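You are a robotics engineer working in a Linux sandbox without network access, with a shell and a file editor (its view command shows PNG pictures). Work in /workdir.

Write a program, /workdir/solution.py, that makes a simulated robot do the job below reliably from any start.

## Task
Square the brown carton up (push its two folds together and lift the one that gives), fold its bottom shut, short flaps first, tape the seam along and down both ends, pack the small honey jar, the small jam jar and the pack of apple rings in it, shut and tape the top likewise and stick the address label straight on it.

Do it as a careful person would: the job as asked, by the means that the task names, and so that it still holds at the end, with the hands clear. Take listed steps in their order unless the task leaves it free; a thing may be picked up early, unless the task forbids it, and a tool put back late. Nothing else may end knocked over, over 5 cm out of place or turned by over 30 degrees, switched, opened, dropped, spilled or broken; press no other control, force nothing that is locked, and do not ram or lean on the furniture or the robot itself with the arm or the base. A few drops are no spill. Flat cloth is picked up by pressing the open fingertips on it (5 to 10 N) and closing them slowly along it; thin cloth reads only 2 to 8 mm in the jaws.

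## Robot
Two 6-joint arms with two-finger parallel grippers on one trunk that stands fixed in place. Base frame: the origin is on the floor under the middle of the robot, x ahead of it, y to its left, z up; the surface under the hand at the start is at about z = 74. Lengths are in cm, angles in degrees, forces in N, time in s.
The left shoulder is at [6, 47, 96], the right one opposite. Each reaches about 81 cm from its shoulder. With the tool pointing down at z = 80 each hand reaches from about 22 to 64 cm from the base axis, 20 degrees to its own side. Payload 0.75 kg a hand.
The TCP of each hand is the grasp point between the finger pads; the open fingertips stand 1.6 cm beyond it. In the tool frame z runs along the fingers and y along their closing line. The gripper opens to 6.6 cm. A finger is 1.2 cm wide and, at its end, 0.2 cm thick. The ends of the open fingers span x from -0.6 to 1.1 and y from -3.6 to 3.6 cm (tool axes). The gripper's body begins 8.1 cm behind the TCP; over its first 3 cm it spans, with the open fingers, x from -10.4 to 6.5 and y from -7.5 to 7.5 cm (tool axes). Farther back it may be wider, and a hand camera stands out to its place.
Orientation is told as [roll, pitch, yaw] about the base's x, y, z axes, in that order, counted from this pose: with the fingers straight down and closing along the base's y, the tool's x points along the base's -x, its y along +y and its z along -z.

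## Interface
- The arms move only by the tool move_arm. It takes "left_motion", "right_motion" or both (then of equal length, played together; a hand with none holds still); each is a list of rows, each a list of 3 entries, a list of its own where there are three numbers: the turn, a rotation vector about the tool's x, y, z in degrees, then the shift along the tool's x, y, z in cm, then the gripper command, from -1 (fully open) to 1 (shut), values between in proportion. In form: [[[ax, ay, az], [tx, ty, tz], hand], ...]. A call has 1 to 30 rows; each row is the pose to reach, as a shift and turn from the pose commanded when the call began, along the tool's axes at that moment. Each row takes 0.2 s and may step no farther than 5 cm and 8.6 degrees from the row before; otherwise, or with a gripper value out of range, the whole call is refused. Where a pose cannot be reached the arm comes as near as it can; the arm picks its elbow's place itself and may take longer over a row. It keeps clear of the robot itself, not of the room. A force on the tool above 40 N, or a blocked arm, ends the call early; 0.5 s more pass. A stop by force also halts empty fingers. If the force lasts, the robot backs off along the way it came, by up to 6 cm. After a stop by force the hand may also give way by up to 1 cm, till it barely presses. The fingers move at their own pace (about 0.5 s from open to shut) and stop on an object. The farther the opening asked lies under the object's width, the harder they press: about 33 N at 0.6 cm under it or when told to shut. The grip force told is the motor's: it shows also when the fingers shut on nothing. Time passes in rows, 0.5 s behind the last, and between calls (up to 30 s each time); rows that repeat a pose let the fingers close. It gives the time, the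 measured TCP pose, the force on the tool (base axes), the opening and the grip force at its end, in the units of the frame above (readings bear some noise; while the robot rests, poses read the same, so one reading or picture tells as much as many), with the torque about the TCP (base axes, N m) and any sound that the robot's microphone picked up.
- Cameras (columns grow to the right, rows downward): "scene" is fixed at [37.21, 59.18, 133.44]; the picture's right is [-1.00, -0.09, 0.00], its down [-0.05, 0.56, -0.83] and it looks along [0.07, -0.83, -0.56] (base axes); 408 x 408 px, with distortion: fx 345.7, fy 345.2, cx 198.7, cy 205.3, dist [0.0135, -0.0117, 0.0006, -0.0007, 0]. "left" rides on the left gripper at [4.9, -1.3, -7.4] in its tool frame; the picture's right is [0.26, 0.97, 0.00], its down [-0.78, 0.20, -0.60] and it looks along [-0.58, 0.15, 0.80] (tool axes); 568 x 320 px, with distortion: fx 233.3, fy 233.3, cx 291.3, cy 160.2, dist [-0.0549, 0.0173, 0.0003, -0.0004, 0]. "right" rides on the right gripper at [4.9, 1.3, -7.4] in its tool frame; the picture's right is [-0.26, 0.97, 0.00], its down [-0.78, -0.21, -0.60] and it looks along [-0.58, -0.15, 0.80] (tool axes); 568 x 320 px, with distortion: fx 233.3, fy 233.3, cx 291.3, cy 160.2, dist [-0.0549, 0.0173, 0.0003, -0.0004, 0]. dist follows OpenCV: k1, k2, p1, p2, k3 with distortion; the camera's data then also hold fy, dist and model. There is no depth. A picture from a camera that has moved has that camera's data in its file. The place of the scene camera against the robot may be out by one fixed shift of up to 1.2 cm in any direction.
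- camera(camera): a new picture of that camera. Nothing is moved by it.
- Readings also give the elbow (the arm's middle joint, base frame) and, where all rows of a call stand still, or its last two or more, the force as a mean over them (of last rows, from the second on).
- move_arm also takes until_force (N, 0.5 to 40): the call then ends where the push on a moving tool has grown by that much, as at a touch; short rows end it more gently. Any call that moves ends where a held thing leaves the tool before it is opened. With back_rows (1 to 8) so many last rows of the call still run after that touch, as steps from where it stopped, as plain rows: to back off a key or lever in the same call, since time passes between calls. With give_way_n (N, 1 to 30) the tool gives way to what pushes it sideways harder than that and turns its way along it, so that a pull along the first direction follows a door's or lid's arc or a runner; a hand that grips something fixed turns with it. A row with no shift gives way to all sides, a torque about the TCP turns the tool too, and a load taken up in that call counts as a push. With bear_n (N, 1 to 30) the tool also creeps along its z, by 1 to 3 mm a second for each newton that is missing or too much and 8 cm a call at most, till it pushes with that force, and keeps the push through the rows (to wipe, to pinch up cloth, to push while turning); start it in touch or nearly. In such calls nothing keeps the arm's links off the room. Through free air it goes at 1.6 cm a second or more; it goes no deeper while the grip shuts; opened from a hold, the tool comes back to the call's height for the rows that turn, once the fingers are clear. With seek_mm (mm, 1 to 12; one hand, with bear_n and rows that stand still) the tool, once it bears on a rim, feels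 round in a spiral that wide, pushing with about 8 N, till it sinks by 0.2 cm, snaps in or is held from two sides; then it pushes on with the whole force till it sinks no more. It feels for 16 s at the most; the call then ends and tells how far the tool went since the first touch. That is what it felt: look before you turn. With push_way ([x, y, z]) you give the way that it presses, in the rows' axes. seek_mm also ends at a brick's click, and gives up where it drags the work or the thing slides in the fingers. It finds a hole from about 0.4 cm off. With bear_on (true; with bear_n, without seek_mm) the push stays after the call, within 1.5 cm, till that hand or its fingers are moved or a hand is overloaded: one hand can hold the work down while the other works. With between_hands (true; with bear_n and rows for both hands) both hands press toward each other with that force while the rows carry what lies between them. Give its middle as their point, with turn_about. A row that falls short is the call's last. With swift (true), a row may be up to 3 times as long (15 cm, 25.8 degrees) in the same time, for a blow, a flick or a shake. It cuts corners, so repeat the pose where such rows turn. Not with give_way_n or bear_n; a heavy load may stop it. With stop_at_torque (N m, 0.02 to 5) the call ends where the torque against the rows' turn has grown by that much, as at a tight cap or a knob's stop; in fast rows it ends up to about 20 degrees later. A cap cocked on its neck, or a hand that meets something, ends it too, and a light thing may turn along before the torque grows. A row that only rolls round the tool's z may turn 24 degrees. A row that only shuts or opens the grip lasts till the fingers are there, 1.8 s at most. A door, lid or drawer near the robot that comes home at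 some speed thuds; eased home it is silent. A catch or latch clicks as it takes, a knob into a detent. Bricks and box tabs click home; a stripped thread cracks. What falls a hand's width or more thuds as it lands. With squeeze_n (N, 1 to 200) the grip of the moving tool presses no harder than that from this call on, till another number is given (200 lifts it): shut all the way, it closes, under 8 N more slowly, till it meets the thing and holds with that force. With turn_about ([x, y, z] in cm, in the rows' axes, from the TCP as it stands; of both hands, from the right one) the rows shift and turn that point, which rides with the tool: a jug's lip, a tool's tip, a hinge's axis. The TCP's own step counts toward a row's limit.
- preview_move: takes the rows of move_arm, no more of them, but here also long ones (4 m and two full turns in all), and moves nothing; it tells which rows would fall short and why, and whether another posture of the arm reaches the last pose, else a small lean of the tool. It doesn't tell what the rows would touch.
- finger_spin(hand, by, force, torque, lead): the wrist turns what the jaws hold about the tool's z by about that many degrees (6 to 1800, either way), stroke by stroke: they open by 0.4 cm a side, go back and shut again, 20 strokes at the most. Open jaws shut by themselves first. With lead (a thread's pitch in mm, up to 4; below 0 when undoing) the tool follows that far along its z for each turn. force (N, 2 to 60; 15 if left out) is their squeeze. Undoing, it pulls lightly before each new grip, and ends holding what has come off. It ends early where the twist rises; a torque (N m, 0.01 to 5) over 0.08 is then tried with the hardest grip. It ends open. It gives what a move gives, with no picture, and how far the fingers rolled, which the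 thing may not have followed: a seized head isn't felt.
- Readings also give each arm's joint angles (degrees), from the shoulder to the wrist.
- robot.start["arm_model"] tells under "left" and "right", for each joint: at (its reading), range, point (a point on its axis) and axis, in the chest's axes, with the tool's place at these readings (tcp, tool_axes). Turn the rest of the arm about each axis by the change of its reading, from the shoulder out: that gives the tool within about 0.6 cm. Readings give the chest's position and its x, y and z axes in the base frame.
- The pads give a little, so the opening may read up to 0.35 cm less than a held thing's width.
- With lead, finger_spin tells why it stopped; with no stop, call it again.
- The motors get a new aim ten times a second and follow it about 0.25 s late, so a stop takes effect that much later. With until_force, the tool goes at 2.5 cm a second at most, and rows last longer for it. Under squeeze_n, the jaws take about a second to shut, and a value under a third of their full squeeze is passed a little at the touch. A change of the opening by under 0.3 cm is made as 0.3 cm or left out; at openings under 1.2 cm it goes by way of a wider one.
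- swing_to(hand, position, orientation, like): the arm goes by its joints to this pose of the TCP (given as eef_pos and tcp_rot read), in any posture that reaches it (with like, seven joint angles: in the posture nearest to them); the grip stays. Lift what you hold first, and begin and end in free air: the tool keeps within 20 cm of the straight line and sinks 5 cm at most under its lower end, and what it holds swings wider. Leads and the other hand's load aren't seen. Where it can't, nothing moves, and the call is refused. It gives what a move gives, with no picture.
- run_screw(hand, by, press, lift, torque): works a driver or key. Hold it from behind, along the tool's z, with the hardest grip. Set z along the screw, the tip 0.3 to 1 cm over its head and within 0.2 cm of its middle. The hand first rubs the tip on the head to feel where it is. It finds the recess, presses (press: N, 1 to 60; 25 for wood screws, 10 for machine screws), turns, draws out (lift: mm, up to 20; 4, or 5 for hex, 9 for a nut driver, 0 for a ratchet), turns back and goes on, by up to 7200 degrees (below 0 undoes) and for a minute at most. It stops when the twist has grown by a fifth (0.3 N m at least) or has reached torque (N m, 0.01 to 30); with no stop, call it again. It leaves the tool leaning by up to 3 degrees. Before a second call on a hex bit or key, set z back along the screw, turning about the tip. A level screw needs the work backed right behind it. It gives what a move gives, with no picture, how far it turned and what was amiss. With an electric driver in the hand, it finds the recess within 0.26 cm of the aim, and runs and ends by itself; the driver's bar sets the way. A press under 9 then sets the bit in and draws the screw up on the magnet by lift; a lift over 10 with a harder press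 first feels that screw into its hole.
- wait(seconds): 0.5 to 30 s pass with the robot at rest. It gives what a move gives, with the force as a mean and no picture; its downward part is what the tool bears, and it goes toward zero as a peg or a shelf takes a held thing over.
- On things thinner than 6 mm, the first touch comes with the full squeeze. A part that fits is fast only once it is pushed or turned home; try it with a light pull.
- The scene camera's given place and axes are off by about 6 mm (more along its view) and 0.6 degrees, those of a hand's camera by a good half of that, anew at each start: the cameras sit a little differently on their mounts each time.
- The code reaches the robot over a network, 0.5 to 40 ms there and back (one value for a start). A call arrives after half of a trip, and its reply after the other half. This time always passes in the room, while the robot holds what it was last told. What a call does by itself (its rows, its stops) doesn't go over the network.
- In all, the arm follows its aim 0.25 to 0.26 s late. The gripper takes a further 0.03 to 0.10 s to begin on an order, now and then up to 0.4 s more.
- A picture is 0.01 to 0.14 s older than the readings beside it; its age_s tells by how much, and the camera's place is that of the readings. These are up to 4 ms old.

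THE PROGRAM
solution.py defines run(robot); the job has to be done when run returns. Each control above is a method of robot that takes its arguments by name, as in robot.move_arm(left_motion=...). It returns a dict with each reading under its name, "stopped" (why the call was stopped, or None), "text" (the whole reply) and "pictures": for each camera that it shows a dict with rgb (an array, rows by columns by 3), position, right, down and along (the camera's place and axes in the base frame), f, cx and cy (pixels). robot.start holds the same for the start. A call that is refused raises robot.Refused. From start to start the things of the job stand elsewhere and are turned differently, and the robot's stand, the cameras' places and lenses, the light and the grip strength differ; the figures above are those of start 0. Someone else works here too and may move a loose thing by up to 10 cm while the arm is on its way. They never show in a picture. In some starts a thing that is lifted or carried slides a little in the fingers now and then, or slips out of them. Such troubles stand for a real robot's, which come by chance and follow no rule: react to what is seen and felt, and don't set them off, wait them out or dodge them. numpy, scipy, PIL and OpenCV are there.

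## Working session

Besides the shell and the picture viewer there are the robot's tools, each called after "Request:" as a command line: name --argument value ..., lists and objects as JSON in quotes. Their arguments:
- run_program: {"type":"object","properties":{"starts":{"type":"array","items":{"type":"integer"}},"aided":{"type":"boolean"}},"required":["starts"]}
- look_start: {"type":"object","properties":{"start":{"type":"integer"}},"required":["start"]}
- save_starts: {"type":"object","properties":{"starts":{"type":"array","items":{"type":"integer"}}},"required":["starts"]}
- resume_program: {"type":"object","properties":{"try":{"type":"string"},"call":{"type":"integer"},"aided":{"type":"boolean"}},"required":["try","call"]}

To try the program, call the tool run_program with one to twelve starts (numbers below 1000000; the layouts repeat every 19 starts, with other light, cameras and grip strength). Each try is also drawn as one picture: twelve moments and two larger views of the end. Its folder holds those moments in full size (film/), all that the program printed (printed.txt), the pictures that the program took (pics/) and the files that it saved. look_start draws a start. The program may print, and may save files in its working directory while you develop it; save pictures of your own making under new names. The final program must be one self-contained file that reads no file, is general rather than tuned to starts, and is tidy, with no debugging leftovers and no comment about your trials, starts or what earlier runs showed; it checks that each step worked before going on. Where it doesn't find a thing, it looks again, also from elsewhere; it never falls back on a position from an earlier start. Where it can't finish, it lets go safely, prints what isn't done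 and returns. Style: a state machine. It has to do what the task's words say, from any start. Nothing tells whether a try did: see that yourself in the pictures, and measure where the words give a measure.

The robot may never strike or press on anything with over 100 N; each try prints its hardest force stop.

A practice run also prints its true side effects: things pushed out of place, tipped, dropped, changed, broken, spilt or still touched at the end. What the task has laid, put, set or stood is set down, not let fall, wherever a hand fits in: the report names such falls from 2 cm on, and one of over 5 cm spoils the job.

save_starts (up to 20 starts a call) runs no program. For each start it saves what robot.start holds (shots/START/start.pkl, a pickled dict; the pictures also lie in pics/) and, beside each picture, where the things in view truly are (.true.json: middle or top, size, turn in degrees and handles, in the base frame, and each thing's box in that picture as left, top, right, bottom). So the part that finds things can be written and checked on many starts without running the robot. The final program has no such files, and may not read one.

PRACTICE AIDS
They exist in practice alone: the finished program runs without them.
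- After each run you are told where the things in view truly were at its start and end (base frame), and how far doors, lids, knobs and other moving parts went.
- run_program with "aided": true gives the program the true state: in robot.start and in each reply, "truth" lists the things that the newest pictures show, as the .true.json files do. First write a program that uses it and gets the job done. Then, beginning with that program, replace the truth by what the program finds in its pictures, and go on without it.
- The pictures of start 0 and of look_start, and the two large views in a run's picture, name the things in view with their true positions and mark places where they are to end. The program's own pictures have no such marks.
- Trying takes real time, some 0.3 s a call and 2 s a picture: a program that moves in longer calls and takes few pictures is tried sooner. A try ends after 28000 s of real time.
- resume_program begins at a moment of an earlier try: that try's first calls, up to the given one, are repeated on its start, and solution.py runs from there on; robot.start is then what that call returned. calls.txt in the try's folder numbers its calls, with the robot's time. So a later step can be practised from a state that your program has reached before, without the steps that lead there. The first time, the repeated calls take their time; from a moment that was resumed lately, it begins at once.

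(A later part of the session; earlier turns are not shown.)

```bash
cd /workdir; cat dev/harness.py dev/build.py; cat dev/report.py; cat dev/dry2.py dev/dryall.sh dev/ed.py dev/vlib.py
```

```text
import pickle,sys,time,copy,traceback,warnings; warnings.simplefilter('ignore')
sys.path.insert(0,'/workdir/dev')
import lib as L
_print=print; _full=open('full.txt','w')
def say(*a): _print(*a,file=_full,flush=True)
def print(*a,**k): say(*a); _print(*a,**k)
np.set_printoptions(precision=1,suppress=True,linewidth=170)
class Proxy:
    def __init__(s,robot,n=0):
        s.r=robot; s.start=robot.start; s.Refused=robot.Refused; s.n=n; s.log=[]; s.truth=robot.start.get('truth',[]); s.seen={}; s.fresh={}; s.last=robot.start; s.state=''
    def __getattr__(s,name):
        def f(**k):
            s.n+=1
            try: r=getattr(s.r,name)(**k)
            except s.Refused as e: print('  !!',s.n,name,'refused',str(e)[:150]); raise
            if 'clock' in r: s.last=r
            if 'truth' in r:
                s.truth=r['truth']
                if name=='camera': s.seen.update({t['name']:t for t in s.truth}); s.fresh.update({t['name']:t for t in s.truth})
            if name in('move_arm','swing_to'): s.fresh={}
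            fr=sys._getframe(1); who=[]
            while fr:
                if isinstance(fr.f_locals.get('self'),Job): who.append('%s:%d'%(fr.f_code.co_name,fr.f_lineno))
                fr=fr.f_back
            e=dict(kind='pic' if name=='camera' else name,n=s.n,reply={a:b for a,b in r.items() if a!='text'},last={a:b for a,b in s.last.items() if a not in('text','pictures','truth')},who=who,state=s.state,cam=k.get('camera'))
            if name=='camera': cv2.imwrite('p%03d_%s_%s.jpg'%(s.n,k['camera'],s.state),r['pictures'][k['camera']]['rgb'][...,::-1],[1,93])
            e['goal']={h:a.goal for h,a in s.job.arms.items()}; e['load']={h:a.load for h,a in s.job.arms.items()}
            if len(s.log): s.log[-1].update(goal=e['goal'],load=e['load'],tool={h:a.tool for h,a in s.job.arms.items()})
            s.log.append(e)
            x=[l for l in r.get('text','').split('\n') if l.startswith(('stopped','heard')) or 'out of reach' in l]
            s.job.dev_heard=getattr(s.job,'dev_heard','')+''.join(w.strip()[0] for l in x if l.startswith('heard') for w in l[6:].split(',') if w.strip() in('rip','snap'))+('.' if s.state=='tape' and name=='move_arm' else '')
            x=[l for l in x if not re.fullmatch(r'heard: (rip|snap|, )*',l) and not('left the tool' in l and s.state=='turn_over')]
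            if x: print('  !!',s.n,who[0] if who else '',re.sub(r' \(the readings.*|the force on the tool passed its limit|stopped in ','',' | '.join(x))[:110])
            return r
        return f
def snapshot(job):
    return dict(job={k:v for k,v in vars(job).items() if k not in('rig','arms','eyes')},arms={h:vars(a) for h,a in job.arms.items()},eyes={k:v for k,v in vars(job.eyes).items() if k not in('rig','arms')},seen=job.rig.robot.seen)
exec(open('/workdir/dev/report.py').read())
def run(robot):
    snap=pickle.load(open(OPTIONS['resume'],'rb')) if 'resume' in OPTIONS else None
    px=Proxy(robot,snap['n'] if snap else 0); state='survey'
    if snap: px.start=snap['start']; px.seen=snap['seen']
    job=px.job=Job(px); hook_job(job,px)
    if snap:
        vars(job).update(snap['job']); vars(job.eyes).update(snap['eyes']); state=OPTIONS.get('goto',snap['state']); px.last=snap['last']
        for h,a in job.arms.items(): vars(a).update(snap['arms'][h])
    try:
        if 'exp' in OPTIONS:
            exec(open('/workdir/'+OPTIONS['exp']).read(),globals()); px.state='exp'; state=experiment(job,px) or 'done'
        while state not in('done',OPTIONS.get('stop')):
            pickle.dump(dict(snapshot(job),n=px.n,state=state,start=px.start,last=px.last),open('snap_%04d_%s.pkl'%(px.n,state),'wb'))
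            px.state=state; t0=time.process_time(); new=job.step(state)
            try: report(job,px,state,new)
            except Exception: traceback.print_exc(file=sys.stdout)
            state=new
        pickle.dump(dict(snapshot(job),n=px.n,state=state,start=px.start,last=px.last),open('snap_%04d_%s.pkl'%(px.n,state),'wb'))
    except Exception as e:
        print(''.join(px.notes),'CRASH',px.n,state,repr(e)[:90],[(x.name,x.lineno) for x in traceback.extract_tb(e.__traceback__)][-5:])
    finally: pickle.dump(px.log,open('log.pkl','wb'))
"""build.py [--final] [stop=STATE] [resume=RUN:STATE[:k]] [key=value ...]"""
import sys,glob,pickle,re
def source():
    s=''.join(open(f).read().rstrip('\n')+'\n\n\n' for f in sorted(glob.glob('/workdir/dev/src/*.py'))).rstrip('\n')+'\n'
    return s.replace('\n\n\n    ','\n\n    ')
if __name__=='__main__':
    s=source()
    if '--final' not in sys.argv:
        o=dict(a.split('=',1) for a in sys.argv[1:])
        if 'resume' in o:
            r=o['resume'].split(':'); f=sorted(glob.glob('/workdir/runs/%s/snap_*_%s.pkl'%(r[0],r[1])))[int(r[2]) if len(r)>2 else 0]
            o['resume']=f; print('resume',r[0],'call',int(f.split('snap_')[1].split('_')[0]))
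        s+='\n\nOPTIONS=%r\n'%o+open('/workdir/dev/harness.py').read()
    open('/workdir/solution.py','w').write(s); compile(s,'solution.py','exec')
TRUE={'tape gun':'red tape gun','honey jar':'small honey jar','jam jar':'small jam jar','pack of apple rings':'pack of apple rings','board':'farm goods board','label feeder':'address label'}
def tb(tr): return L.box_truth(type('T',(),dict(truth=list(tr.values()) if isinstance(tr,dict) else tr)))
def f1(v): return '('+' '.join('%.1f'%x for x in v)+')'
def f0(v): return '('+' '.join('%.0f'%x for x in v)+')'
def true_box(job,tr):
    """true carton in my frame: B, corner, flaps dict"""
    tr=list(tr.values()) if isinstance(tr,dict) else tr
    B,th=tb(tr)
    if B is None: return None,th,{}
    return job.dev_T@B,th,{t['name'][13:-5]:t['now'] for t in tr if t['name'].endswith('flap')}
def true_standing(job,tr,yaw):
    B,th,fl=true_box(job,tr)
    if B is None: return None
    up=B[2,1]>0; u=B[:3,0]*np.sign(cos(heading(B[:3,0])-yaw)); w=np.cross(Z,u); side='top' if up else 'bottom'
    names=[{(2,1):'back',(2,-1):'front',(0,1):'right',(0,-1):'left'}[(int(abs(d@B[:3,:3]).argmax()),int(np.sign((d@B[:3,:3])[abs(d@B[:3,:3]).argmax()])))] for d in(w,u,-w,-u)]
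    return np.r_[B[:2,3],heading(u),B[2,3]+4.8,th if up else 180-th,[fl.get(n+' '+side,np.nan) for n in names]],np.degrees(np.arccos(min(abs(B[2,1]),1)))
def box_line(job,tr):
    if job.box is None:
        B,th,_=true_box(job,tr)
        if B is None: return ''
        c=B[:3,3]-B[:3,0]*(7*cos(th)-7); t=vec(c[0],c[1],heading(B[:3,0]),th); return ' true%s err%s'%(f1(t),f1(job.flat-t))
    t=true_standing(job,tr,job.box[2])
    if t is None: return ''
    t,tilt=t; return ' true%s%s%s err%s%s'%(f1(t[:3]),f0(t[4:]),' TILT%.0f'%tilt if tilt>3 else '',f1((job.box-t)[:3]),f0((job.box-t)[4:]))
def thing_err(job,n,t):
    p=job.places[n]; return vec(*(p[:2]-apply(job.dev_T,t['centre'])[:2]),0 if 'jar' in n else wrap(p[2]-t['yaw']-heading(job.dev_T[:,0]),180))
def report(job,px,state,new):
    s='%d %s>%s'%(px.n,state,new)
    if px.seen and job.flat is not None:
        if state=='survey':
            B,_=tb(px.seen); job.dev_T=planar(*job.flat[:3])@inverse(planar(B[0,3],B[1,3],heading(B[:3,0]))); s+=' off%s'%f1(job.flat[:3]-(B[0,3],B[1,3],heading(B[:3,0])))
        if state=='take_stock':
            for n in job.places:
                if TRUE[n] in px.seen:
                    e=thing_err(job,n,px.seen[TRUE[n]])
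                    if abs(e*(1,1,.2)).max()>.5: s+=' %s%s'%(n.split()[0],f1(e))
    if state=='tape': s+=' '+job.dev_heard; job.dev_heard=''
    (print if 'v' in OPTIONS or state=='tape' or state=='take_stock' and '(' in s else say)(s+''.join(px.notes)); px.notes.clear()
    if state in('return_gun','label') and job.box is not None:
        P=[e for e in px.log if e['kind']=='pic'][-3:]; cv2.imwrite('tape_%d.png'%px.n,np.hstack([unrolled(p,planar(*job.box[:4])) for p in job.dev_last]))
def hook_job(job,px):
    """prints the error of each carton measurement"""
    px.notes=[]
    def wrapped(name):
        f=getattr(type(job),name)
        def g(self,*a,**k):
            r=f(self,*a,**k)
            if px.seen and hasattr(job,'dev_T'): px.notes.append(box_line(job,px.fresh))
            return r
        setattr(type(job),name,g)
    for n in('find_lying','find_standing'): wrapped(n)
    take=job.eyes.take; last={}
    def keep(eye): last[eye]=take(eye); type(job).dev_last=list(last.values()); return last[eye]
    Eyes.take=lambda self,eye: keep(eye)
def unrolled(p,F,k=12):
    s,w=np.meshgrid(np.arange(-20,20,1/k),np.arange(8,-8,-1/k)); u=np.clip(s,-10.35,10.35); z=.35-(abs(s)-abs(u))
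    px,seen=p.project(apply(F,np.stack([u,w,z],-1))); im=p.sample(p.rgb,px)[...,::-1]*seen[...,None]
    eye=apply(inverse(F),p.pose[:3,3]); im[(s>10.35)&(eye[0]<12)|(s<-10.35)&(eye[0]>-12)]=0
    im=np.clip(255*(im/255)**.8,0,255).astype('uint8')
    for c in range(10):
        for sg in(1,-1): x=int((sg*(10.35+c)+20)*k); im[:(14 if c%5==0 else 6),x]=255
    im[8*k,::8]=255
    return im
def gun_err(job,px):
    t=px.seen['red tape gun']; M=job.arms['right'].tool; G=M@job.gun_held
    return 'centre%s handle%s'%(f1(apply(inverse(G)@job.dev_T,t['centre'])),f1(apply(inverse(G)@job.dev_T,t['handles'][0])))
"""dry2.py LAYOUTS [stop=STATE] [v=1]: kinematic dry run with perfect perception; prints least room/margins per state"""
exec(open('/workdir/dev/vlib.py').read())
import traceback
LAY=pickle.load(open('/workdir/dev/layouts.pkl','rb')); O=dict(a.split('=') for a in sys.argv[2:])
ST0=pickle.load(open('/workdir/shots/0/start.pkl','rb'))
Arm.STIFFNESS=Arm.STIFFNESS*1e6
class Fake:
    class Refused(Exception): pass
    def __init__(s):
        s.start=ST0; s.st={k:v for k,v in ST0.items() if k!='pictures'}; s.k={h:Arm(h,ST0) for h in HANDS}; s.q={h:a.q for h,a in s.k.items()}; s.cmd={h:a.told for h,a in s.k.items()}; s.n=0; s.reset(); s.job=None
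    def reset(s): s.worst={}
    def note(s,k,v):
        if v<s.worst.get(k,(99,))[0]:
            fr=sys._getframe(1); w=''
            while fr:
                if fr.f_code.co_name==s.state: w=fr.f_lineno
                fr=fr.f_back
            s.worst[k]=v,w
    def rep(s): s.n+=1; return dict(s.st,text='',stopped=None)
    def put(s,h,q):
        a=s.k[h]; s.q[h]=q; M=a.forward(q); s.st[h+'_eef_pos']=M[:3,3]; s.st[h+'_tcp_rot']=Rotation.from_matrix(M[:3,:3]@DOWN).as_euler('xyz',degrees=True); s.st[h+'_joint angles']=np.insert(q*a.signs,2,0)
        s.note('lim'+h[0],a.margin(q)); s.note('q5'+h[0],abs(q[4]))
        if s.job.places: s.note('room'+h[0],clearance(a.body(q,s.job.arms[h].jaws),s.job.solids(s.without())))
        o=HANDS[h=='left']; P,Q=a.body(q)[::2],s.k[o].body(s.q[o])[::2]; s.note('hands',np.linalg.norm(P[:,None]-Q,axis=2).min())
    def without(s): return {'take_gun':[GUN],'tape':[GUN],'return_gun':[GUN],'hand_over':GOODS,'put_in':GOODS,'label':[FEEDER]}.get(s.state,())
    def move_arm(s,left_motion=None,right_motion=None,**k):
        ms={h:m for h,m in(('left',left_motion),('right',right_motion)) if m}; C=dict(s.cmd)
        for i in range(len(next(iter(ms.values())))):
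            for h,m in ms.items():
                s.cmd[h]=M=C[h]@pose(m[i][1],from_rotvec(m[i][0])); q=s.k[h].solve(M,s.q[h])
                if q[2]<14: s.note('unreach'+h[0],-1); continue
                s.note('jump'+h[0],40-abs(q-s.q[h]).max()); s.put(h,q-Arm.SAG); s.st[h+'_finger_gap']=3.3*(1-m[i][2])
        return s.rep()
    def swing_to(s,hand,position,orientation,like):
        s.cmd[hand]=M=pose(position,Rotation.from_euler('xyz',orientation,degrees=True).as_matrix()@DOWN); q0=s.q[hand]; q=s.k[hand].solve(M,np.delete(like,2)*s.k[hand].signs)
        for x in np.linspace(q0,q,6)[1:]:
            w=s.worst.get('q5'+hand[0]); s.put(hand,x); s.worst.pop('q5'+hand[0],0)
            if w: s.worst['q5'+hand[0]]=w
        return s.rep()
    def wait(s,seconds): return s.rep()
class Dry(Job):
    def look(s): return []
    def find_carton(s,model,guess,spread,others=()): return np.array(guess,float)
    def close_look(s,thing,hand): return np.eye(4)
    def check_grip(s,*a): pass
    def miss(s,hand): return np.zeros(3)
    def find_things(s,*a): pass
    def see_gun(s): pass
    def shot(s): pass
exec(open('/workdir/dev/dryhooks.py').read())
_reach=Arm.reach
def reach(s,M,near):
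    q=_reach(s,M,near); f.note('eas'+s.hand[0],-distance(s.forward(q),M)[1]); return q
Arm.reach=reach
for st in (range(19) if sys.argv[1]=='all' else map(int,sys.argv[1].split(','))):
    f=Fake(); job=f.job=Dry(f); f.state='park'; job.choose_perches(Picture('scene',ST0['pictures']['scene'])); job.park(*HANDS)
    job.places={k:np.array(v) for k,v in LAY[st]['places'].items()}; job.flat=np.r_[LAY[st]['flat'],2]; state='align'; t0=time.time(); out=[]
    if 'goto' in O: state=O['goto']; prepare(job,state)
    try:
        while state not in('done',O.get('stop')):
            f.state=state; f.reset(); t1=time.time(); new=job.step(state)
            bad=['%s %.1f@%s'%(k,*v) for k,v in f.worst.items() if v[0]<{'eas':-4,'lim':-1,'q5':10,'roo':.4,'han':.8,'jum':15,'unr':0}[k[:3] if k[:2]!='q5' else 'q5']]
            info=describe(job,state,new)
            if bad or info or 'v' in O: out.append('%s%s%s%s'%(state,info,' [%s]'%', '.join(bad) if bad else '',' %.0fs'%(time.time()-t1) if time.time()-t1>8 else ''))
            state=new
    except Exception as e: out.append('FAIL %s %r %s'%(state,e,[x.lineno for x in traceback.extract_tb(e.__traceback__)][2:]))
    print(st,' | '.join(out),'n=%d'%f.n,flush=True)
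cd /workdir; python3 dev/dry2.py 0,1,2,3,4,5,6,7,8,9 "$@" > /tmp/o1 & python3 dev/dry2.py 10,11,12,13,14,15,16,17,18 "$@" > /tmp/o2; wait; cat /tmp/o1 /tmp/o2 | sed -e 's/\. \+/ /g' -e 's/\[ \+/[/g' -e 's/\.\]/]/g'
def sub(f,a,b):
    import glob
    p=glob.glob('/workdir/dev/src/'+f+'*')[0]; s=open(p).read(); assert s.count(a)==1,(f,a[:60],s.count(a)); open(p,'w').write(s.replace(a,b))
def method(f,name,new):
    """replace a method/function by name"""
    import glob,re
    p=glob.glob('/workdir/dev/src/'+f+'*')[0]; s=open(p).read()
    m=re.search(r'^( *)def %s\(.*?(?=\n\n+(?:\1(?:def |@|# -)|[A-Za-z#@])|\Z)'%name,s,re.S|re.M); assert m,name
    open(p,'w').write(s[:m.start()]+new.strip('\n')+s[m.end():])
import sys,glob,pickle,json,os,time,warnings; warnings.simplefilter('ignore')
sys.path.insert(0,'/workdir/dev')
import build as _b; _s=_b.source(); open('/tmp/src.py','w').write(_s); exec(compile(_s,'/tmp/src.py','exec'))
np.set_printoptions(precision=2,suppress=True,linewidth=170)
import lib as L
def loadlog(r): return pickle.load(open(glob.glob('/workdir/runs/%s*/log.pkl'%r)[0],'rb'))
def alltruth(log):
    d={}
    for e in log:
        for t in e['reply'].get('truth',[]): d[t['name']]=t
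    return d
class TB:
    def __init__(s,tr): s.truth=list(tr.values()) if isinstance(tr,dict) else tr
def draw(p,parts,places,s=2,reach=3):
    im=cv2.resize(np.clip(255*(p.rgb[...,::-1]/255)**.8,0,255).astype('uint8'),None,fx=s,fy=s,interpolation=cv2.INTER_CUBIC)
    e=find_edges(p,parts,places,reach)
    for t,n,o,c,v in zip(e['target'],e['normals'],e['offset'],e['clarity'],e['open_view']):
        q=(t-n*o+.5)*s-.5; cv2.circle(im,(int(round(q[0])),int(round(q[1]))),1,(0,255,0) if c>.3 and abs(o)<2 else (0,0,255) if v else (255,128,0),-1)
    return im
def sheet(ims,c,name='a'):
    H=max(i.shape[0] for i in ims); W=max(i.shape[1] for i in ims)
    ims=[np.pad(i,((0,H-i.shape[0]),(0,W-i.shape[1]),(0,0))) for i in ims]; ims+=[ims[0]*0]*(-len(ims)%c)
    cv2.imwrite('/workdir/view/%s.png'%name,np.vstack([np.hstack(ims[i:i+c]) for i in range(0,len(ims),c)]))
PAL=dict(dark=(60,60,60),card=(40,90,150),orange=(0,140,255),red=(0,0,255),yellow=(0,255,255),green=(0,200,0),blue=(255,80,0),cream=(170,255,200),pale=(255,255,255),slate=(110,110,110))
def classes(p):
    im=np.full(p.rgb.shape,(128,0,128),float)
    for n in('pale','slate','dark','card','cream','orange','red','yellow','green','blue'):
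        a=p.maps[n][...,None]; im=im*(1-a)+a*np.array(PAL[n])
    return im.astype('uint8')
class Replay:
    """feeds logged pictures (old Bot logs) through Eyes"""
    def __init__(s,st):
        s.start=pickle.load(open('/workdir/shots/%d/start.pkl'%st,'rb')); s.arms={h:Arm(h,s.start) for h in HANDS}; s.robot=s; s.eyes=Eyes(s)
    def camera(s,camera): return s.e['reply']
    def wait(s,t): pass
    def pic(s,e):
        s.e=e
        for a in s.arms.values(): a.read(e['last'])
        return s.eyes.take(e['cam'])
TRUE={'tape gun':'red tape gun','honey jar':'small honey jar','jam jar':'small jam jar','pack of apple rings':'pack of apple rings','board':'farm goods board','label feeder':'address label'}
def true_place(th,tr):
    t=tr.get(TRUE[th.name])
    return None if t is None else vec(*t['centre'][:2],t['yaw'],74 if th is FEEDER else t['foot_top_z'][0])
def load053(st):
    log=loadlog('053_start%d'%st); tr=alltruth(log); B,th=L.box_truth(TB(tr)); true=vec(B[0,3],B[1,3],heading(B[:3,0]))
    R=Replay(st); P=[R.pic(e) for i,e in enumerate(log) if e['kind']=='pic' and (e.get('tag')=='all' or log[i-1]['kind']=='wait')]
    y,sup=R.eyes.calibrate(CARTON,lying_carton,true,P)
    return R,P,tr,y,true
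def snaps(run,state): return [pickle.load(open(f,'rb')) for f in sorted(glob.glob('/workdir/runs/%s*/snap_*_%s.pkl'%(run,state)))]
class Log:
    """Log('054_start0'): job as at the given snapshot, and the logged pictures through its eyes"""
    Refused=KeyError
    def __init__(s,run,state='*',k=-1):
        s.log=loadlog(run+'/' if False else run) if '/' in run else pickle.load(open('/workdir/runs/%s/log.pkl'%run,'rb'))
        f=sorted(glob.glob('/workdir/runs/%s/snap_*_%s.pkl'%(run,state)))[k]; s.snap=snap=pickle.load(open(f,'rb')); s.start=snap['start']
        s.job=job=Job(s); vars(job).update(snap['job']); vars(job.eyes).update(snap['eyes']); job.rig.wait=lambda t:None
        for h,a in job.arms.items(): vars(a).update(snap['arms'][h])
        s.tr=snap['seen']
    def camera(s,camera): return s.e['reply']
    def pic(s,e):
        if not isinstance(e,dict): e=[x for x in s.log if x['n']==e][0]
        s.e=e
        for a in s.job.arms.values(): a.read(e['last'])
        p=s.job.eyes.take(e['cam']); p.n=e['n']; p.truth=e['reply'].get('truth'); p.who=e['who']; return p
    def pics(s,state=None,a=0,b=99999): return [s.pic(e) for e in s.log if e['kind']=='pic' and (state is None or e['state']==state) and a<=e['n']<=b]
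def unrolled(p,F,k=12):
    """picture of far wall, top and near wall laid out flat; ticks each cm"""
    s,w=np.meshgrid(np.arange(-20,20,1/k),np.arange(8,-8,-1/k)); u=np.clip(s,-10.35,10.35); z=.35-(abs(s)-abs(u))
    px,seen=p.project(apply(F,np.stack([u,w,z],-1))); im=p.sample(p.rgb,px)[...,::-1]*seen[...,None]
    eye=apply(inverse(F),p.pose[:3,3]); im[(s>10.35)&(eye[0]<12)|(s<-10.35)&(eye[0]>-12)]=0
    im=np.clip(255*(im/255)**.8,0,255).astype('uint8')
    for c in range(10):
        for sg in(1,-1): x=int((sg*(10.35+c)+20)*k); im[:(14 if c%5==0 else 6),x]=255
    im[8*k,::8]=255
    return im
```

```bash
cd /workdir; ls; ls runs | tail -20; ls runs/065*; ls runs/065*start18 runs/065*start18/film 2>/dev/null | head -100; df -h /workdir | tail -1; free -g
```

```text
dev
pics
runs
shots
solution.py
start0
view
053_start13
053_start18
053_start5
054_start0
054_start2
055_start0
055_start2
055_start8
056_start8
057_start8
058_start0
058_start18
059_start0
060_start0
061_start0
062_start0
063_start0
064_start0
065_start0
065_start18
runs/065_start0:
calls.txt
film
film.png
full.txt
log.pkl
p001_scene_survey.jpg
p005_scene_survey.jpg
p007_left_survey.jpg
p009_right_survey.jpg
p013_left_survey.jpg
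p016_left_survey.jpg
p019_left_survey.jpg
p022_left_survey.jpg
p025_left_survey.jpg
p028_left_survey.jpg
p031_left_survey.jpg
p034_left_survey.jpg
p039_right_survey.jpg
p043_right_survey.jpg
p046_right_survey.jpg
p050_right_survey.jpg
p054_right_survey.jpg
p058_right_survey.jpg
p061_right_survey.jpg
p065_right_survey.jpg
p068_scene_survey.jpg
p069_scene_take_stock.jpg
p073_right_take_stock.jpg
p076_right_take_stock.jpg
p081_right_take_stock.jpg
p084_right_take_stock.jpg
p086_scene_take_stock.jpg
p089_left_take_stock.jpg
p093_left_take_stock.jpg
p097_left_take_stock.jpg
p101_left_take_stock.jpg
p104_scene_align.jpg
p106_left_align.jpg
p108_right_align.jpg
p115_scene_align.jpg
p117_left_align.jpg
p119_right_align.jpg
p120_scene_square.jpg
p122_left_square.jpg
p124_right_square.jpg
p145_scene_square.jpg
p147_left_square.jpg
p149_right_square.jpg
p166_scene_fold_shorts.jpg
p168_left_fold_shorts.jpg
p170_right_fold_shorts.jpg
p182_scene_fold_shorts.jpg
p184_left_fold_shorts.jpg
p186_right_fold_shorts.jpg
p198_scene_fold_longs.jpg
p200_left_fold_longs.jpg
p202_right_fold_longs.jpg
p219_scene_fold_longs.jpg
p221_left_fold_longs.jpg
p223_right_fold_longs.jpg
p233_scene_fold_longs.jpg
p235_left_fold_longs.jpg
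p237_right_fold_longs.jpg
p243_scene_press_shut.jpg
p245_right_press_shut.jpg
p247_scene_take_gun.jpg
p249_right_take_gun.jpg
p258_scene_tape.jpg
p260_right_tape.jpg
pics
printed.txt
snap_0000_survey.pkl
snap_0068_take_stock.pkl
snap_0103_align.pkl
snap_0114_align.pkl
snap_0119_square.pkl
snap_0144_square.pkl
snap_0149_stand_up.pkl
snap_0165_fold_shorts.pkl
snap_0197_fold_longs.pkl
snap_0237_press_shut.pkl
snap_0245_take_gun.pkl
snap_0256_tape.pkl
solution.py

runs/065_start18:
calls.txt
film
film.png
full.txt
log.pkl
p001_scene_survey.jpg
p005_scene_survey.jpg
p007_left_survey.jpg
p009_right_survey.jpg
p013_left_survey.jpg
p016_left_survey.jpg
p019_left_survey.jpg
p023_left_survey.jpg
p026_left_survey.jpg
p029_left_survey.jpg
p032_left_survey.jpg
p035_left_survey.jpg
p041_right_survey.jpg
p045_right_survey.jpg
p049_right_survey.jpg
p052_right_survey.jpg
p055_right_survey.jpg
p058_right_survey.jpg
p062_right_survey.jpg
p066_right_survey.jpg
p069_scene_survey.jpg
p070_scene_take_stock.jpg
p074_right_take_stock.jpg
p077_right_take_stock.jpg
p082_right_take_stock.jpg
p085_right_take_stock.jpg
p088_scene_take_stock.jpg
p091_left_take_stock.jpg
p095_left_take_stock.jpg
p099_left_take_stock.jpg
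p102_left_take_stock.jpg
p105_scene_align.jpg
p107_left_align.jpg
p109_right_align.jpg
p118_scene_align.jpg
p120_left_align.jpg
p122_right_align.jpg
p131_scene_align.jpg
p133_left_align.jpg
p135_right_align.jpg
p144_scene_align.jpg
p146_left_align.jpg
p148_right_align.jpg
p157_scene_align.jpg
p159_left_align.jpg
p161_right_align.jpg
p162_scene_square.jpg
p164_left_square.jpg
p166_right_square.jpg
p186_scene_square.jpg
p188_left_square.jpg
p190_right_square.jpg
p209_scene_fold_shorts.jpg
p211_left_fold_shorts.jpg
p213_right_fold_shorts.jpg
p224_scene_fold_shorts.jpg
p226_left_fold_shorts.jpg
p228_right_fold_shorts.jpg
p239_scene_fold_longs.jpg
p241_left_fold_longs.jpg
p243_right_fold_longs.jpg
p260_scene_fold_longs.jpg
p262_left_fold_longs.jpg
p264_right_fold_longs.jpg
p276_scene_fold_longs.jpg
p278_left_fold_longs.jpg
p280_right_fold_longs.jpg
p286_scene_press_shut.jpg
p288_right_press_shut.jpg
p291_scene_take_gun.jpg
p293_right_take_gun.jpg
p302_scene_tape.jpg
p304_right_tape.jpg
p337_scene_return_gun.jpg
p339_left_return_gun.jpg
p341_right_return_gun.jpg
p360_scene_turn_round.jpg
p362_left_turn_round.jpg
p364_right_turn_round.jpg
p375_scene_turn_round.jpg
p377_left_turn_round.jpg
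p379_right_turn_round.jpg
p382_scene_hand_over.jpg
p384_left_hand_over.jpg
p394_scene_put_in.jpg
p396_left_put_in.jpg
p398_right_put_in.jpg
p403_scene_put_in.jpg
p405_right_put_in.jpg
p419_scene_hand_over.jpg
p421_left_hand_over.jpg
p432_scene_put_in.jpg
p434_left_put_in.jpg
p436_right_put_in.jpg
p441_scene_put_in.jpg
p443_right_put_in.jpg
p456_scene_hand_over.jpg
p458_left_hand_over.jpg
p469_scene_put_in.jpg
p471_left_put_in.jpg
p473_right_put_in.jpg
p477_scene_put_in.jpg
p479_right_put_in.jpg
p491_scene_fold_shorts.jpg
p493_left_fold_shorts.jpg
p495_right_fold_shorts.jpg
p506_scene_fold_shorts.jpg
p508_left_fold_shorts.jpg
p510_right_fold_shorts.jpg
p521_scene_fold_longs.jpg
p523_left_fold_longs.jpg
p525_right_fold_longs.jpg
p542_scene_fold_longs.jpg
p544_left_fold_longs.jpg
p546_right_fold_longs.jpg
p558_scene_fold_longs.jpg
p560_left_fold_longs.jpg
p562_right_fold_longs.jpg
p568_scene_press_shut.jpg
p570_right_press_shut.jpg
p573_scene_take_gun.jpg
p575_right_take_gun.jpg
p583_scene_tape.jpg
p585_right_tape.jpg
p614_scene_return_gun.jpg
p616_left_return_gun.jpg
p618_right_return_gun.jpg
p619_scene_label.jpg
p621_left_label.jpg
p623_right_label.jpg
p624_scene_label.jpg
p627_left_label.jpg
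p630_left_label.jpg
p634_left_label.jpg
p638_left_label.jpg
p645_scene_label.jpg
p647_left_label.jpg
p649_right_label.jpg
p651_scene_label.jpg
p653_left_label.jpg
p655_right_label.jpg
p657_scene_label.jpg
p659_left_label.jpg
p661_right_label.jpg
p663_scene_label.jpg
p665_left_label.jpg
p667_right_label.jpg
p670_scene_label.jpg
p672_left_label.jpg
p674_right_label.jpg
p676_scene_label.jpg
p678_left_label.jpg
p680_right_label.jpg
p682_scene_label.jpg
p684_left_label.jpg
p686_right_label.jpg
p688_scene_label.jpg
p690_left_label.jpg
p692_right_label.jpg
p694_scene_label.jpg
p696_left_label.jpg
p698_right_label.jpg
p700_scene_label.jpg
p702_left_label.jpg
p704_right_label.jpg
p710_scene_label.jpg
p712_left_label.jpg
p714_right_label.jpg
p716_scene_label.jpg
p718_left_label.jpg
p720_right_label.jpg
p722_scene_label.jpg
p724_left_label.jpg
p726_right_label.jpg
p738_scene_label.jpg
p740_left_label.jpg
p742_right_label.jpg
pics
printed.txt
snap_0000_survey.pkl
snap_0069_take_stock.pkl
snap_0104_align.pkl
snap_0117_align.pkl
snap_0130_align.pkl
snap_0143_align.pkl
snap_0156_align.pkl
snap_0161_square.pkl
snap_0185_square.pkl
snap_0190_stand_up.pkl
snap_0208_fold_shorts.pkl
snap_0238_fold_longs.pkl
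snap_0280_press_shut.pkl
snap_0288_take_gun.pkl
snap_0300_tape.pkl
snap_0328_return_gun.pkl
snap_0341_turn_over.pkl
snap_0359_turn_round.pkl
snap_0374_turn_round.pkl
snap_0379_choose_good.pkl
snap_0379_hand_over.pkl
snap_0393_choose_good.pkl
snap_0393_put_in.pkl
snap_0416_choose_good.pkl
snap_0416_hand_over.pkl
snap_0431_choose_good.pkl
snap_0431_put_in.pkl
snap_0454_choose_good.pkl
snap_0454_hand_over.pkl
snap_0468_choose_good.pkl
snap_0468_put_in.pkl
snap_0490_choose_good.pkl
snap_0490_fold_shorts.pkl
snap_0520_fold_longs.pkl
snap_0562_press_shut.pkl
snap_0570_take_gun.pkl
snap_0581_tape.pkl
snap_0605_return_gun.pkl
snap_0618_label.pkl
snap_0742_done.pkl
solution.py
tape_341.png
tape_618.png
tape_742.png
runs/065_start18:
calls.txt
film
film.png
full.txt
log.pkl
p001_scene_survey.jpg
p005_scene_survey.jpg
p007_left_survey.jpg
p009_right_survey.jpg
p013_left_survey.jpg
p016_left_survey.jpg
p019_left_survey.jpg
p023_left_survey.jpg
p026_left_survey.jpg
p029_left_survey.jpg
p032_left_survey.jpg
p035_left_survey.jpg
p041_right_survey.jpg
p045_right_survey.jpg
p049_right_survey.jpg
p052_right_survey.jpg
p055_right_survey.jpg
p058_right_survey.jpg
p062_right_survey.jpg
p066_right_survey.jpg
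p069_scene_survey.jpg
p070_scene_take_stock.jpg
p074_right_take_stock.jpg
p077_right_take_stock.jpg
p082_right_take_stock.jpg
p085_right_take_stock.jpg
p088_scene_take_stock.jpg
p091_left_take_stock.jpg
p095_left_take_stock.jpg
p099_left_take_stock.jpg
p102_left_take_stock.jpg
p105_scene_align.jpg
p107_left_align.jpg
p109_right_align.jpg
p118_scene_align.jpg
p120_left_align.jpg
p122_right_align.jpg
p131_scene_align.jpg
p133_left_align.jpg
p135_right_align.jpg
p144_scene_align.jpg
p146_left_align.jpg
p148_right_align.jpg
p157_scene_align.jpg
p159_left_align.jpg
p161_right_align.jpg
p162_scene_square.jpg
p164_left_square.jpg
p166_right_square.jpg
p186_scene_square.jpg
p188_left_square.jpg
p190_right_square.jpg
p209_scene_fold_shorts.jpg
p211_left_fold_shorts.jpg
p213_right_fold_shorts.jpg
p224_scene_fold_shorts.jpg
p226_left_fold_shorts.jpg
p228_right_fold_shorts.jpg
p239_scene_fold_longs.jpg
p241_left_fold_longs.jpg
p243_right_fold_longs.jpg
p260_scene_fold_longs.jpg
p262_left_fold_longs.jpg
p264_right_fold_longs.jpg
p276_scene_fold_longs.jpg
p278_left_fold_longs.jpg
p280_right_fold_longs.jpg
p286_scene_press_shut.jpg
p288_right_press_shut.jpg
p291_scene_take_gun.jpg
p293_right_take_gun.jpg
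p302_scene_tape.jpg
p304_right_tape.jpg
p337_scene_return_gun.jpg
p339_left_return_gun.jpg
p341_right_return_gun.jpg
p360_scene_turn_round.jpg
p362_left_turn_round.jpg
p364_right_turn_round.jpg
p375_scene_turn_round.jpg
p377_left_turn_round.jpg
p379_right_turn_round.jpg
p382_scene_hand_over.jpg
p384_left_hand_over.jpg
p394_scene_put_in.jpg
p396_left_put_in.jpg
p398_right_put_in.jpg
p403_scene_put_in.jpg
p405_right_put_in.jpg
p419_scene_hand_over.jpg
p421_left_hand_over.jpg
p432_scene_put_in.jpg
p434_left_put_in.jpg
p436_right_put_in.jpg
/dev/vda        252G  3.0G   79G   4% /
               total        used        free      shared  buff/cache   available
Mem:               3           0           3           0           0           3
Swap:              0           0           0
```

View /workdir/runs/065_start18/film.png

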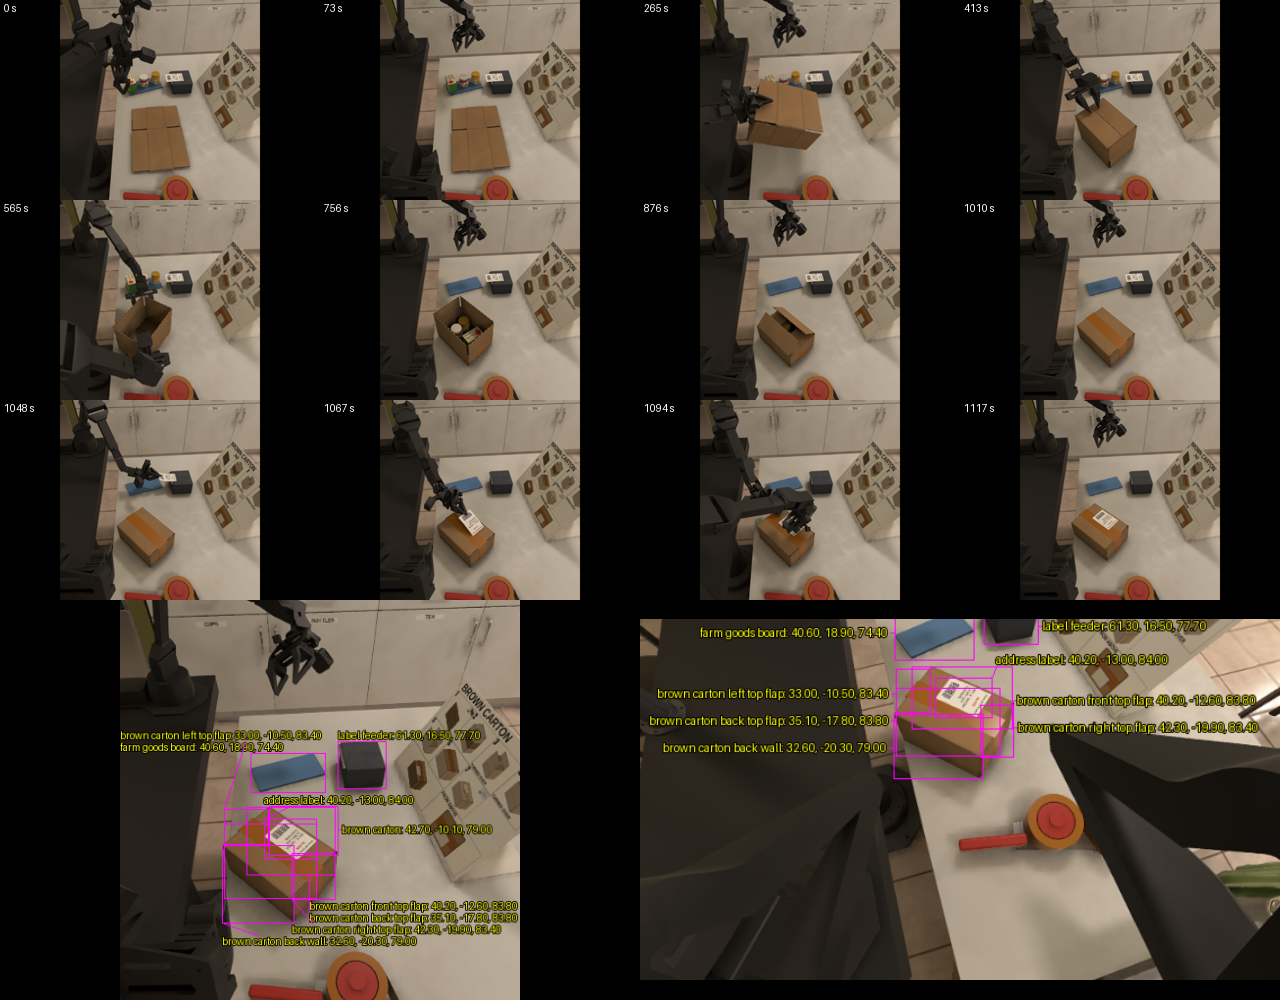

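```bash
cd /workdir; cat runs/065_start18/full.txt | cut -c1-220; tail -5 runs/065_start18/calls.txt; ls runs/065_start18/film runs/065_start18/pics | head -30; cat dev/dryhooks.py
```

```text
69 survey>take_stock off(-0.4 0.4 -0.2)
104 take_stock>align
117 align>align true(45.0 -14.8 -89.6 2.0) err(-0.0 -0.0 -0.2 0.2)
130 align>align true(42.1 -12.1 -92.3 2.0) err(0.0 0.0 -0.0 0.1)
143 align>align true(42.1 -12.2 -92.2 2.0) err(-0.0 0.0 -0.2 0.0)
156 align>align true(42.1 -12.3 -92.3 2.0) err(0.0 -0.0 -0.1 0.1)
161 align>square true(42.1 -12.3 -92.5 2.0) err(0.0 0.0 0.0 0.1)
185 square>square true(42.1 -12.3 -92.5 2.0) err(0.0 0.0 -0.0 0.1)
190 square>stand_up true(42.2 -23.1 -92.6 87.3) err(0.1 -0.1 0.1 -0.4)
208 stand_up>fold_shorts
238 fold_shorts>fold_longs true(39.0 -16.8 -50.5)(94 -0 0 0 0) err(0.1 -0.1 0.0)(0 3 -1 2 3) true(38.5 -16.7 -51.0)(93 -0 58 0 0) err(0.1 0.0 -0.1)(0 2 0 2 3)
280 fold_longs>press_shut true(39.0 -17.0 -51.1)(93 -0 58 0 59) err(0.1 0.0 -0.5)(-0 2 0 -1 -4) true(39.7 -18.2 -53.1)(90 48 87 0 86) err(0.1 -0.1 -0.4)(-0 1 -5 -0 -3) true(39.9 -18.1 -53.0)(90 47 86 48 86) err(0.1 -0.2 
288 press_shut>take_gun true(39.8 -18.2 -53.0)(90 90 90 90 90) err(0.2 -0.1 -0.2)(-0 2 0 3 0)
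300 take_gun>tape
328 tape>return_gun ..r.r.....r.rrrr....rrrr.rr..r.s......
341 return_gun>turn_over true(39.8 -18.2 -53.1)(90 90 90 90 90) err(0.1 -0.1 -0.5)(0 -1 0 -0 0)
359 turn_over>turn_round
374 turn_round>turn_round true(39.2 -16.8 -125.1)(90 1 -0 -1 0) err(0.1 -0.1 0.1)(0 1 -1 1 2)
379 turn_round>choose_good true(38.9 -17.0 -50.9)(90 1 -0 0 0) err(0.1 -0.0 -0.2)(0 3 0 -0 2)
379 choose_good>hand_over
393 hand_over>choose_good
393 choose_good>put_in
416 put_in>choose_good true(38.9 -17.0 -50.9)(90 1 -0 0 0) err(0.1 -0.0 -0.1)(0 3 0 2 2)
416 choose_good>hand_over
431 hand_over>choose_good
431 choose_good>put_in
454 put_in>choose_good true(38.9 -17.0 -50.9)(90 0 -0 0 0) err(0.1 -0.0 -0.1)(0 3 0 2 2)
454 choose_good>hand_over
468 hand_over>choose_good
468 choose_good>put_in
490 put_in>choose_good true(38.9 -17.0 -50.8)(90 0 -0 0 0) err(0.1 -0.0 -0.2)(0 2 1 2 3)
490 choose_good>fold_shorts
520 fold_shorts>fold_longs true(38.9 -17.0 -50.8)(90 0 -0 0 0) err(0.1 -0.0 -0.1)(0 3 0 2 2) true(39.0 -17.0 -50.6)(90 0 57 0 0) err(0.1 0.0 -0.3)(0 2 -4 2 3)
562 fold_longs>press_shut true(39.0 -17.0 -50.7)(90 0 57 0 57) err(0.1 -0.1 -0.4)(-0 2 -4 -2 -1) true(39.5 -17.7 -50.5)(90 47 86 0 87) err(0.1 -0.1 -0.2)(-0 1 -7 -2 -6) true(39.5 -17.7 -50.5)(90 47 87 47 87) err(0.1 -0.1
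570 press_shut>take_gun true(39.5 -17.7 -50.5)(90 90 90 90 90) err(0.1 -0.3 -0.1)(-1 2 0 0 -0)
581 take_gun>tape
605 tape>return_gun ..r.r..r.rrrr....rrrr.rr..rrsr.s......
618 return_gun>label true(39.5 -17.7 -50.5)(90 90 90 90 90) err(0.1 -0.1 -0.2)(0 4 0 1 -0)
742 label>done true(39.5 -17.7 -50.5)(90 90 90 90 90) err(0.1 -0.1 -0.1)(0 5 0 1 -0)
738 1115.0 s camera
739 1116.0 s wait
740 1116.0 s camera
741 1117.1 s wait
742 1117.1 s camera
runs/065_start18/film:
00_0s.png
01_73s.png
02_265s.png
03_413s.png
04_565s.png
05_756s.png
06_876s.png
07_1010s.png
08_1048s.png
09_1067s.png
10_1094s.png
11_1117s.png

runs/065_start18/pics:
000_left.json
000_left.png
000_right.json
000_right.png
000_scene.json
000_scene.png
001_scene.json
001_scene.png
006_scene.json
006_scene.png
008_left.json
008_left.png
010_right.json
010_right.png
015_left.json
def prepare(job,state): pass
def describe(job,state,new):
    if state=='align' and new=='square': return ' %s %.1f'%(job.flat[:3].round(),min(c[0] for c in job.squaring_choices(planar(*job.flat[:3]))))
    if state=='stand_up': return ' %s %.1f'%job.work_spot(RIM_ON_FLAPS)
    if state=='turn_over': return ' %s %s %.1f'%(job.box[:3],*job.work_spot(RIM_ON_BOTTOM))
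    if state=='hand_over': return ' %s%s'%(job.next_good().name[0],job.places[job.next_good().name][:3].round())
    return ''
```

```bash
cd /workdir/runs; for r in 065_start0 065_start18; do ls -l --time-style=full-iso $r/solution.py $r/snap_0000* $r/snap_0* $r/log.pkl $r/film.png | awk '{print $7,$9}' | sort | sed -n '1,4p;$p'; done; ls -l --time-style=full-iso 065_start18/snap_* | awk '{print substr($7,1,8),$9}' | sed 's/065_start18.snap_//' | tr '\n' ' '; ls -l --time-style=full-iso 053*/log.pkl 053*/solution.py | awk '{print $7,$9}'
```

```text
00:00:00.000000000 065_start0/film.png
03:50:54.972659514 065_start0/solution.py
03:50:56.015291679 065_start0/snap_0000_survey.pkl
03:50:56.015291679 065_start0/snap_0000_survey.pkl
04:02:23.199307669 065_start0/log.pkl
00:00:00.000000000 065_start18/film.png
03:50:54.463508419 065_start18/solution.py
03:50:55.852851913 065_start18/snap_0000_survey.pkl
03:50:55.852851913 065_start18/snap_0000_survey.pkl
04:26:21.931368352 065_start18/log.pkl
03:50:55 0000_survey.pkl 03:52:34 0069_take_stock.pkl 03:53:59 0104_align.pkl 03:54:29 0117_align.pkl 03:54:57 0130_align.pkl 03:55:26 0143_align.pkl 03:55:52 0156_align.pkl 03:55:59 0161_square.pkl 03:57:40 0185_square.pkl 03:57:45 0190_stand_up.pkl 03:58:36 0208_fold_shorts.pkl 03:59:58 0238_fold_longs.pkl 04:02:10 0280_press_shut.pkl 04:02:28 0288_take_gun.pkl 04:03:34 0300_tape.pkl 04:06:20 0328_return_gun.pkl 04:06:52 0341_turn_over.pkl 04:08:02 0359_turn_round.pkl 04:08:40 0374_turn_round.pkl 04:08:44 0379_choose_good.pkl 04:08:44 0379_hand_over.pkl 04:09:18 0393_choose_good.pkl 04:09:18 0393_put_in.pkl 04:10:09 0416_choose_good.pkl 04:10:09 0416_hand_over.pkl 04:10:38 0431_choose_good.pkl 04:10:38 0431_put_in.pkl 04:11:30 0454_choose_good.pkl 04:11:30 0454_hand_over.pkl 04:12:11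 0468_choose_good.pkl 04:12:11 0468_put_in.pkl 04:13:04 0490_choose_good.pkl 04:13:04 0490_fold_shorts.pkl 04:14:35 0520_fold_longs.pkl 04:16:55 0562_press_shut.pkl 04:17:11 0570_take_gun.pkl 04:18:24 0581_tape.pkl 04:21:31 0605_return_gun.pkl 04:22:02 0618_label.pkl 04:26:21 0742_done.pkl 01:14:48.338883572 053_start13/log.pkl
01:12:29.269432830 053_start13/solution.py
01:14:44.850883425 053_start18/log.pkl
01:12:27.679129712 053_start18/solution.py
01:14:58.066883982 053_start5/log.pkl
01:12:25.019026760 053_start5/solution.py
```

```bash
cd /workdir
python3 -c "
import cv2,numpy as np
a=[cv2.imread('runs/065_start18/tape_%d.png'%n) for n in (341,618,742)]
cv2.imwrite('view/a.png',np.vstack(a))"
```

```text
(no output)
```

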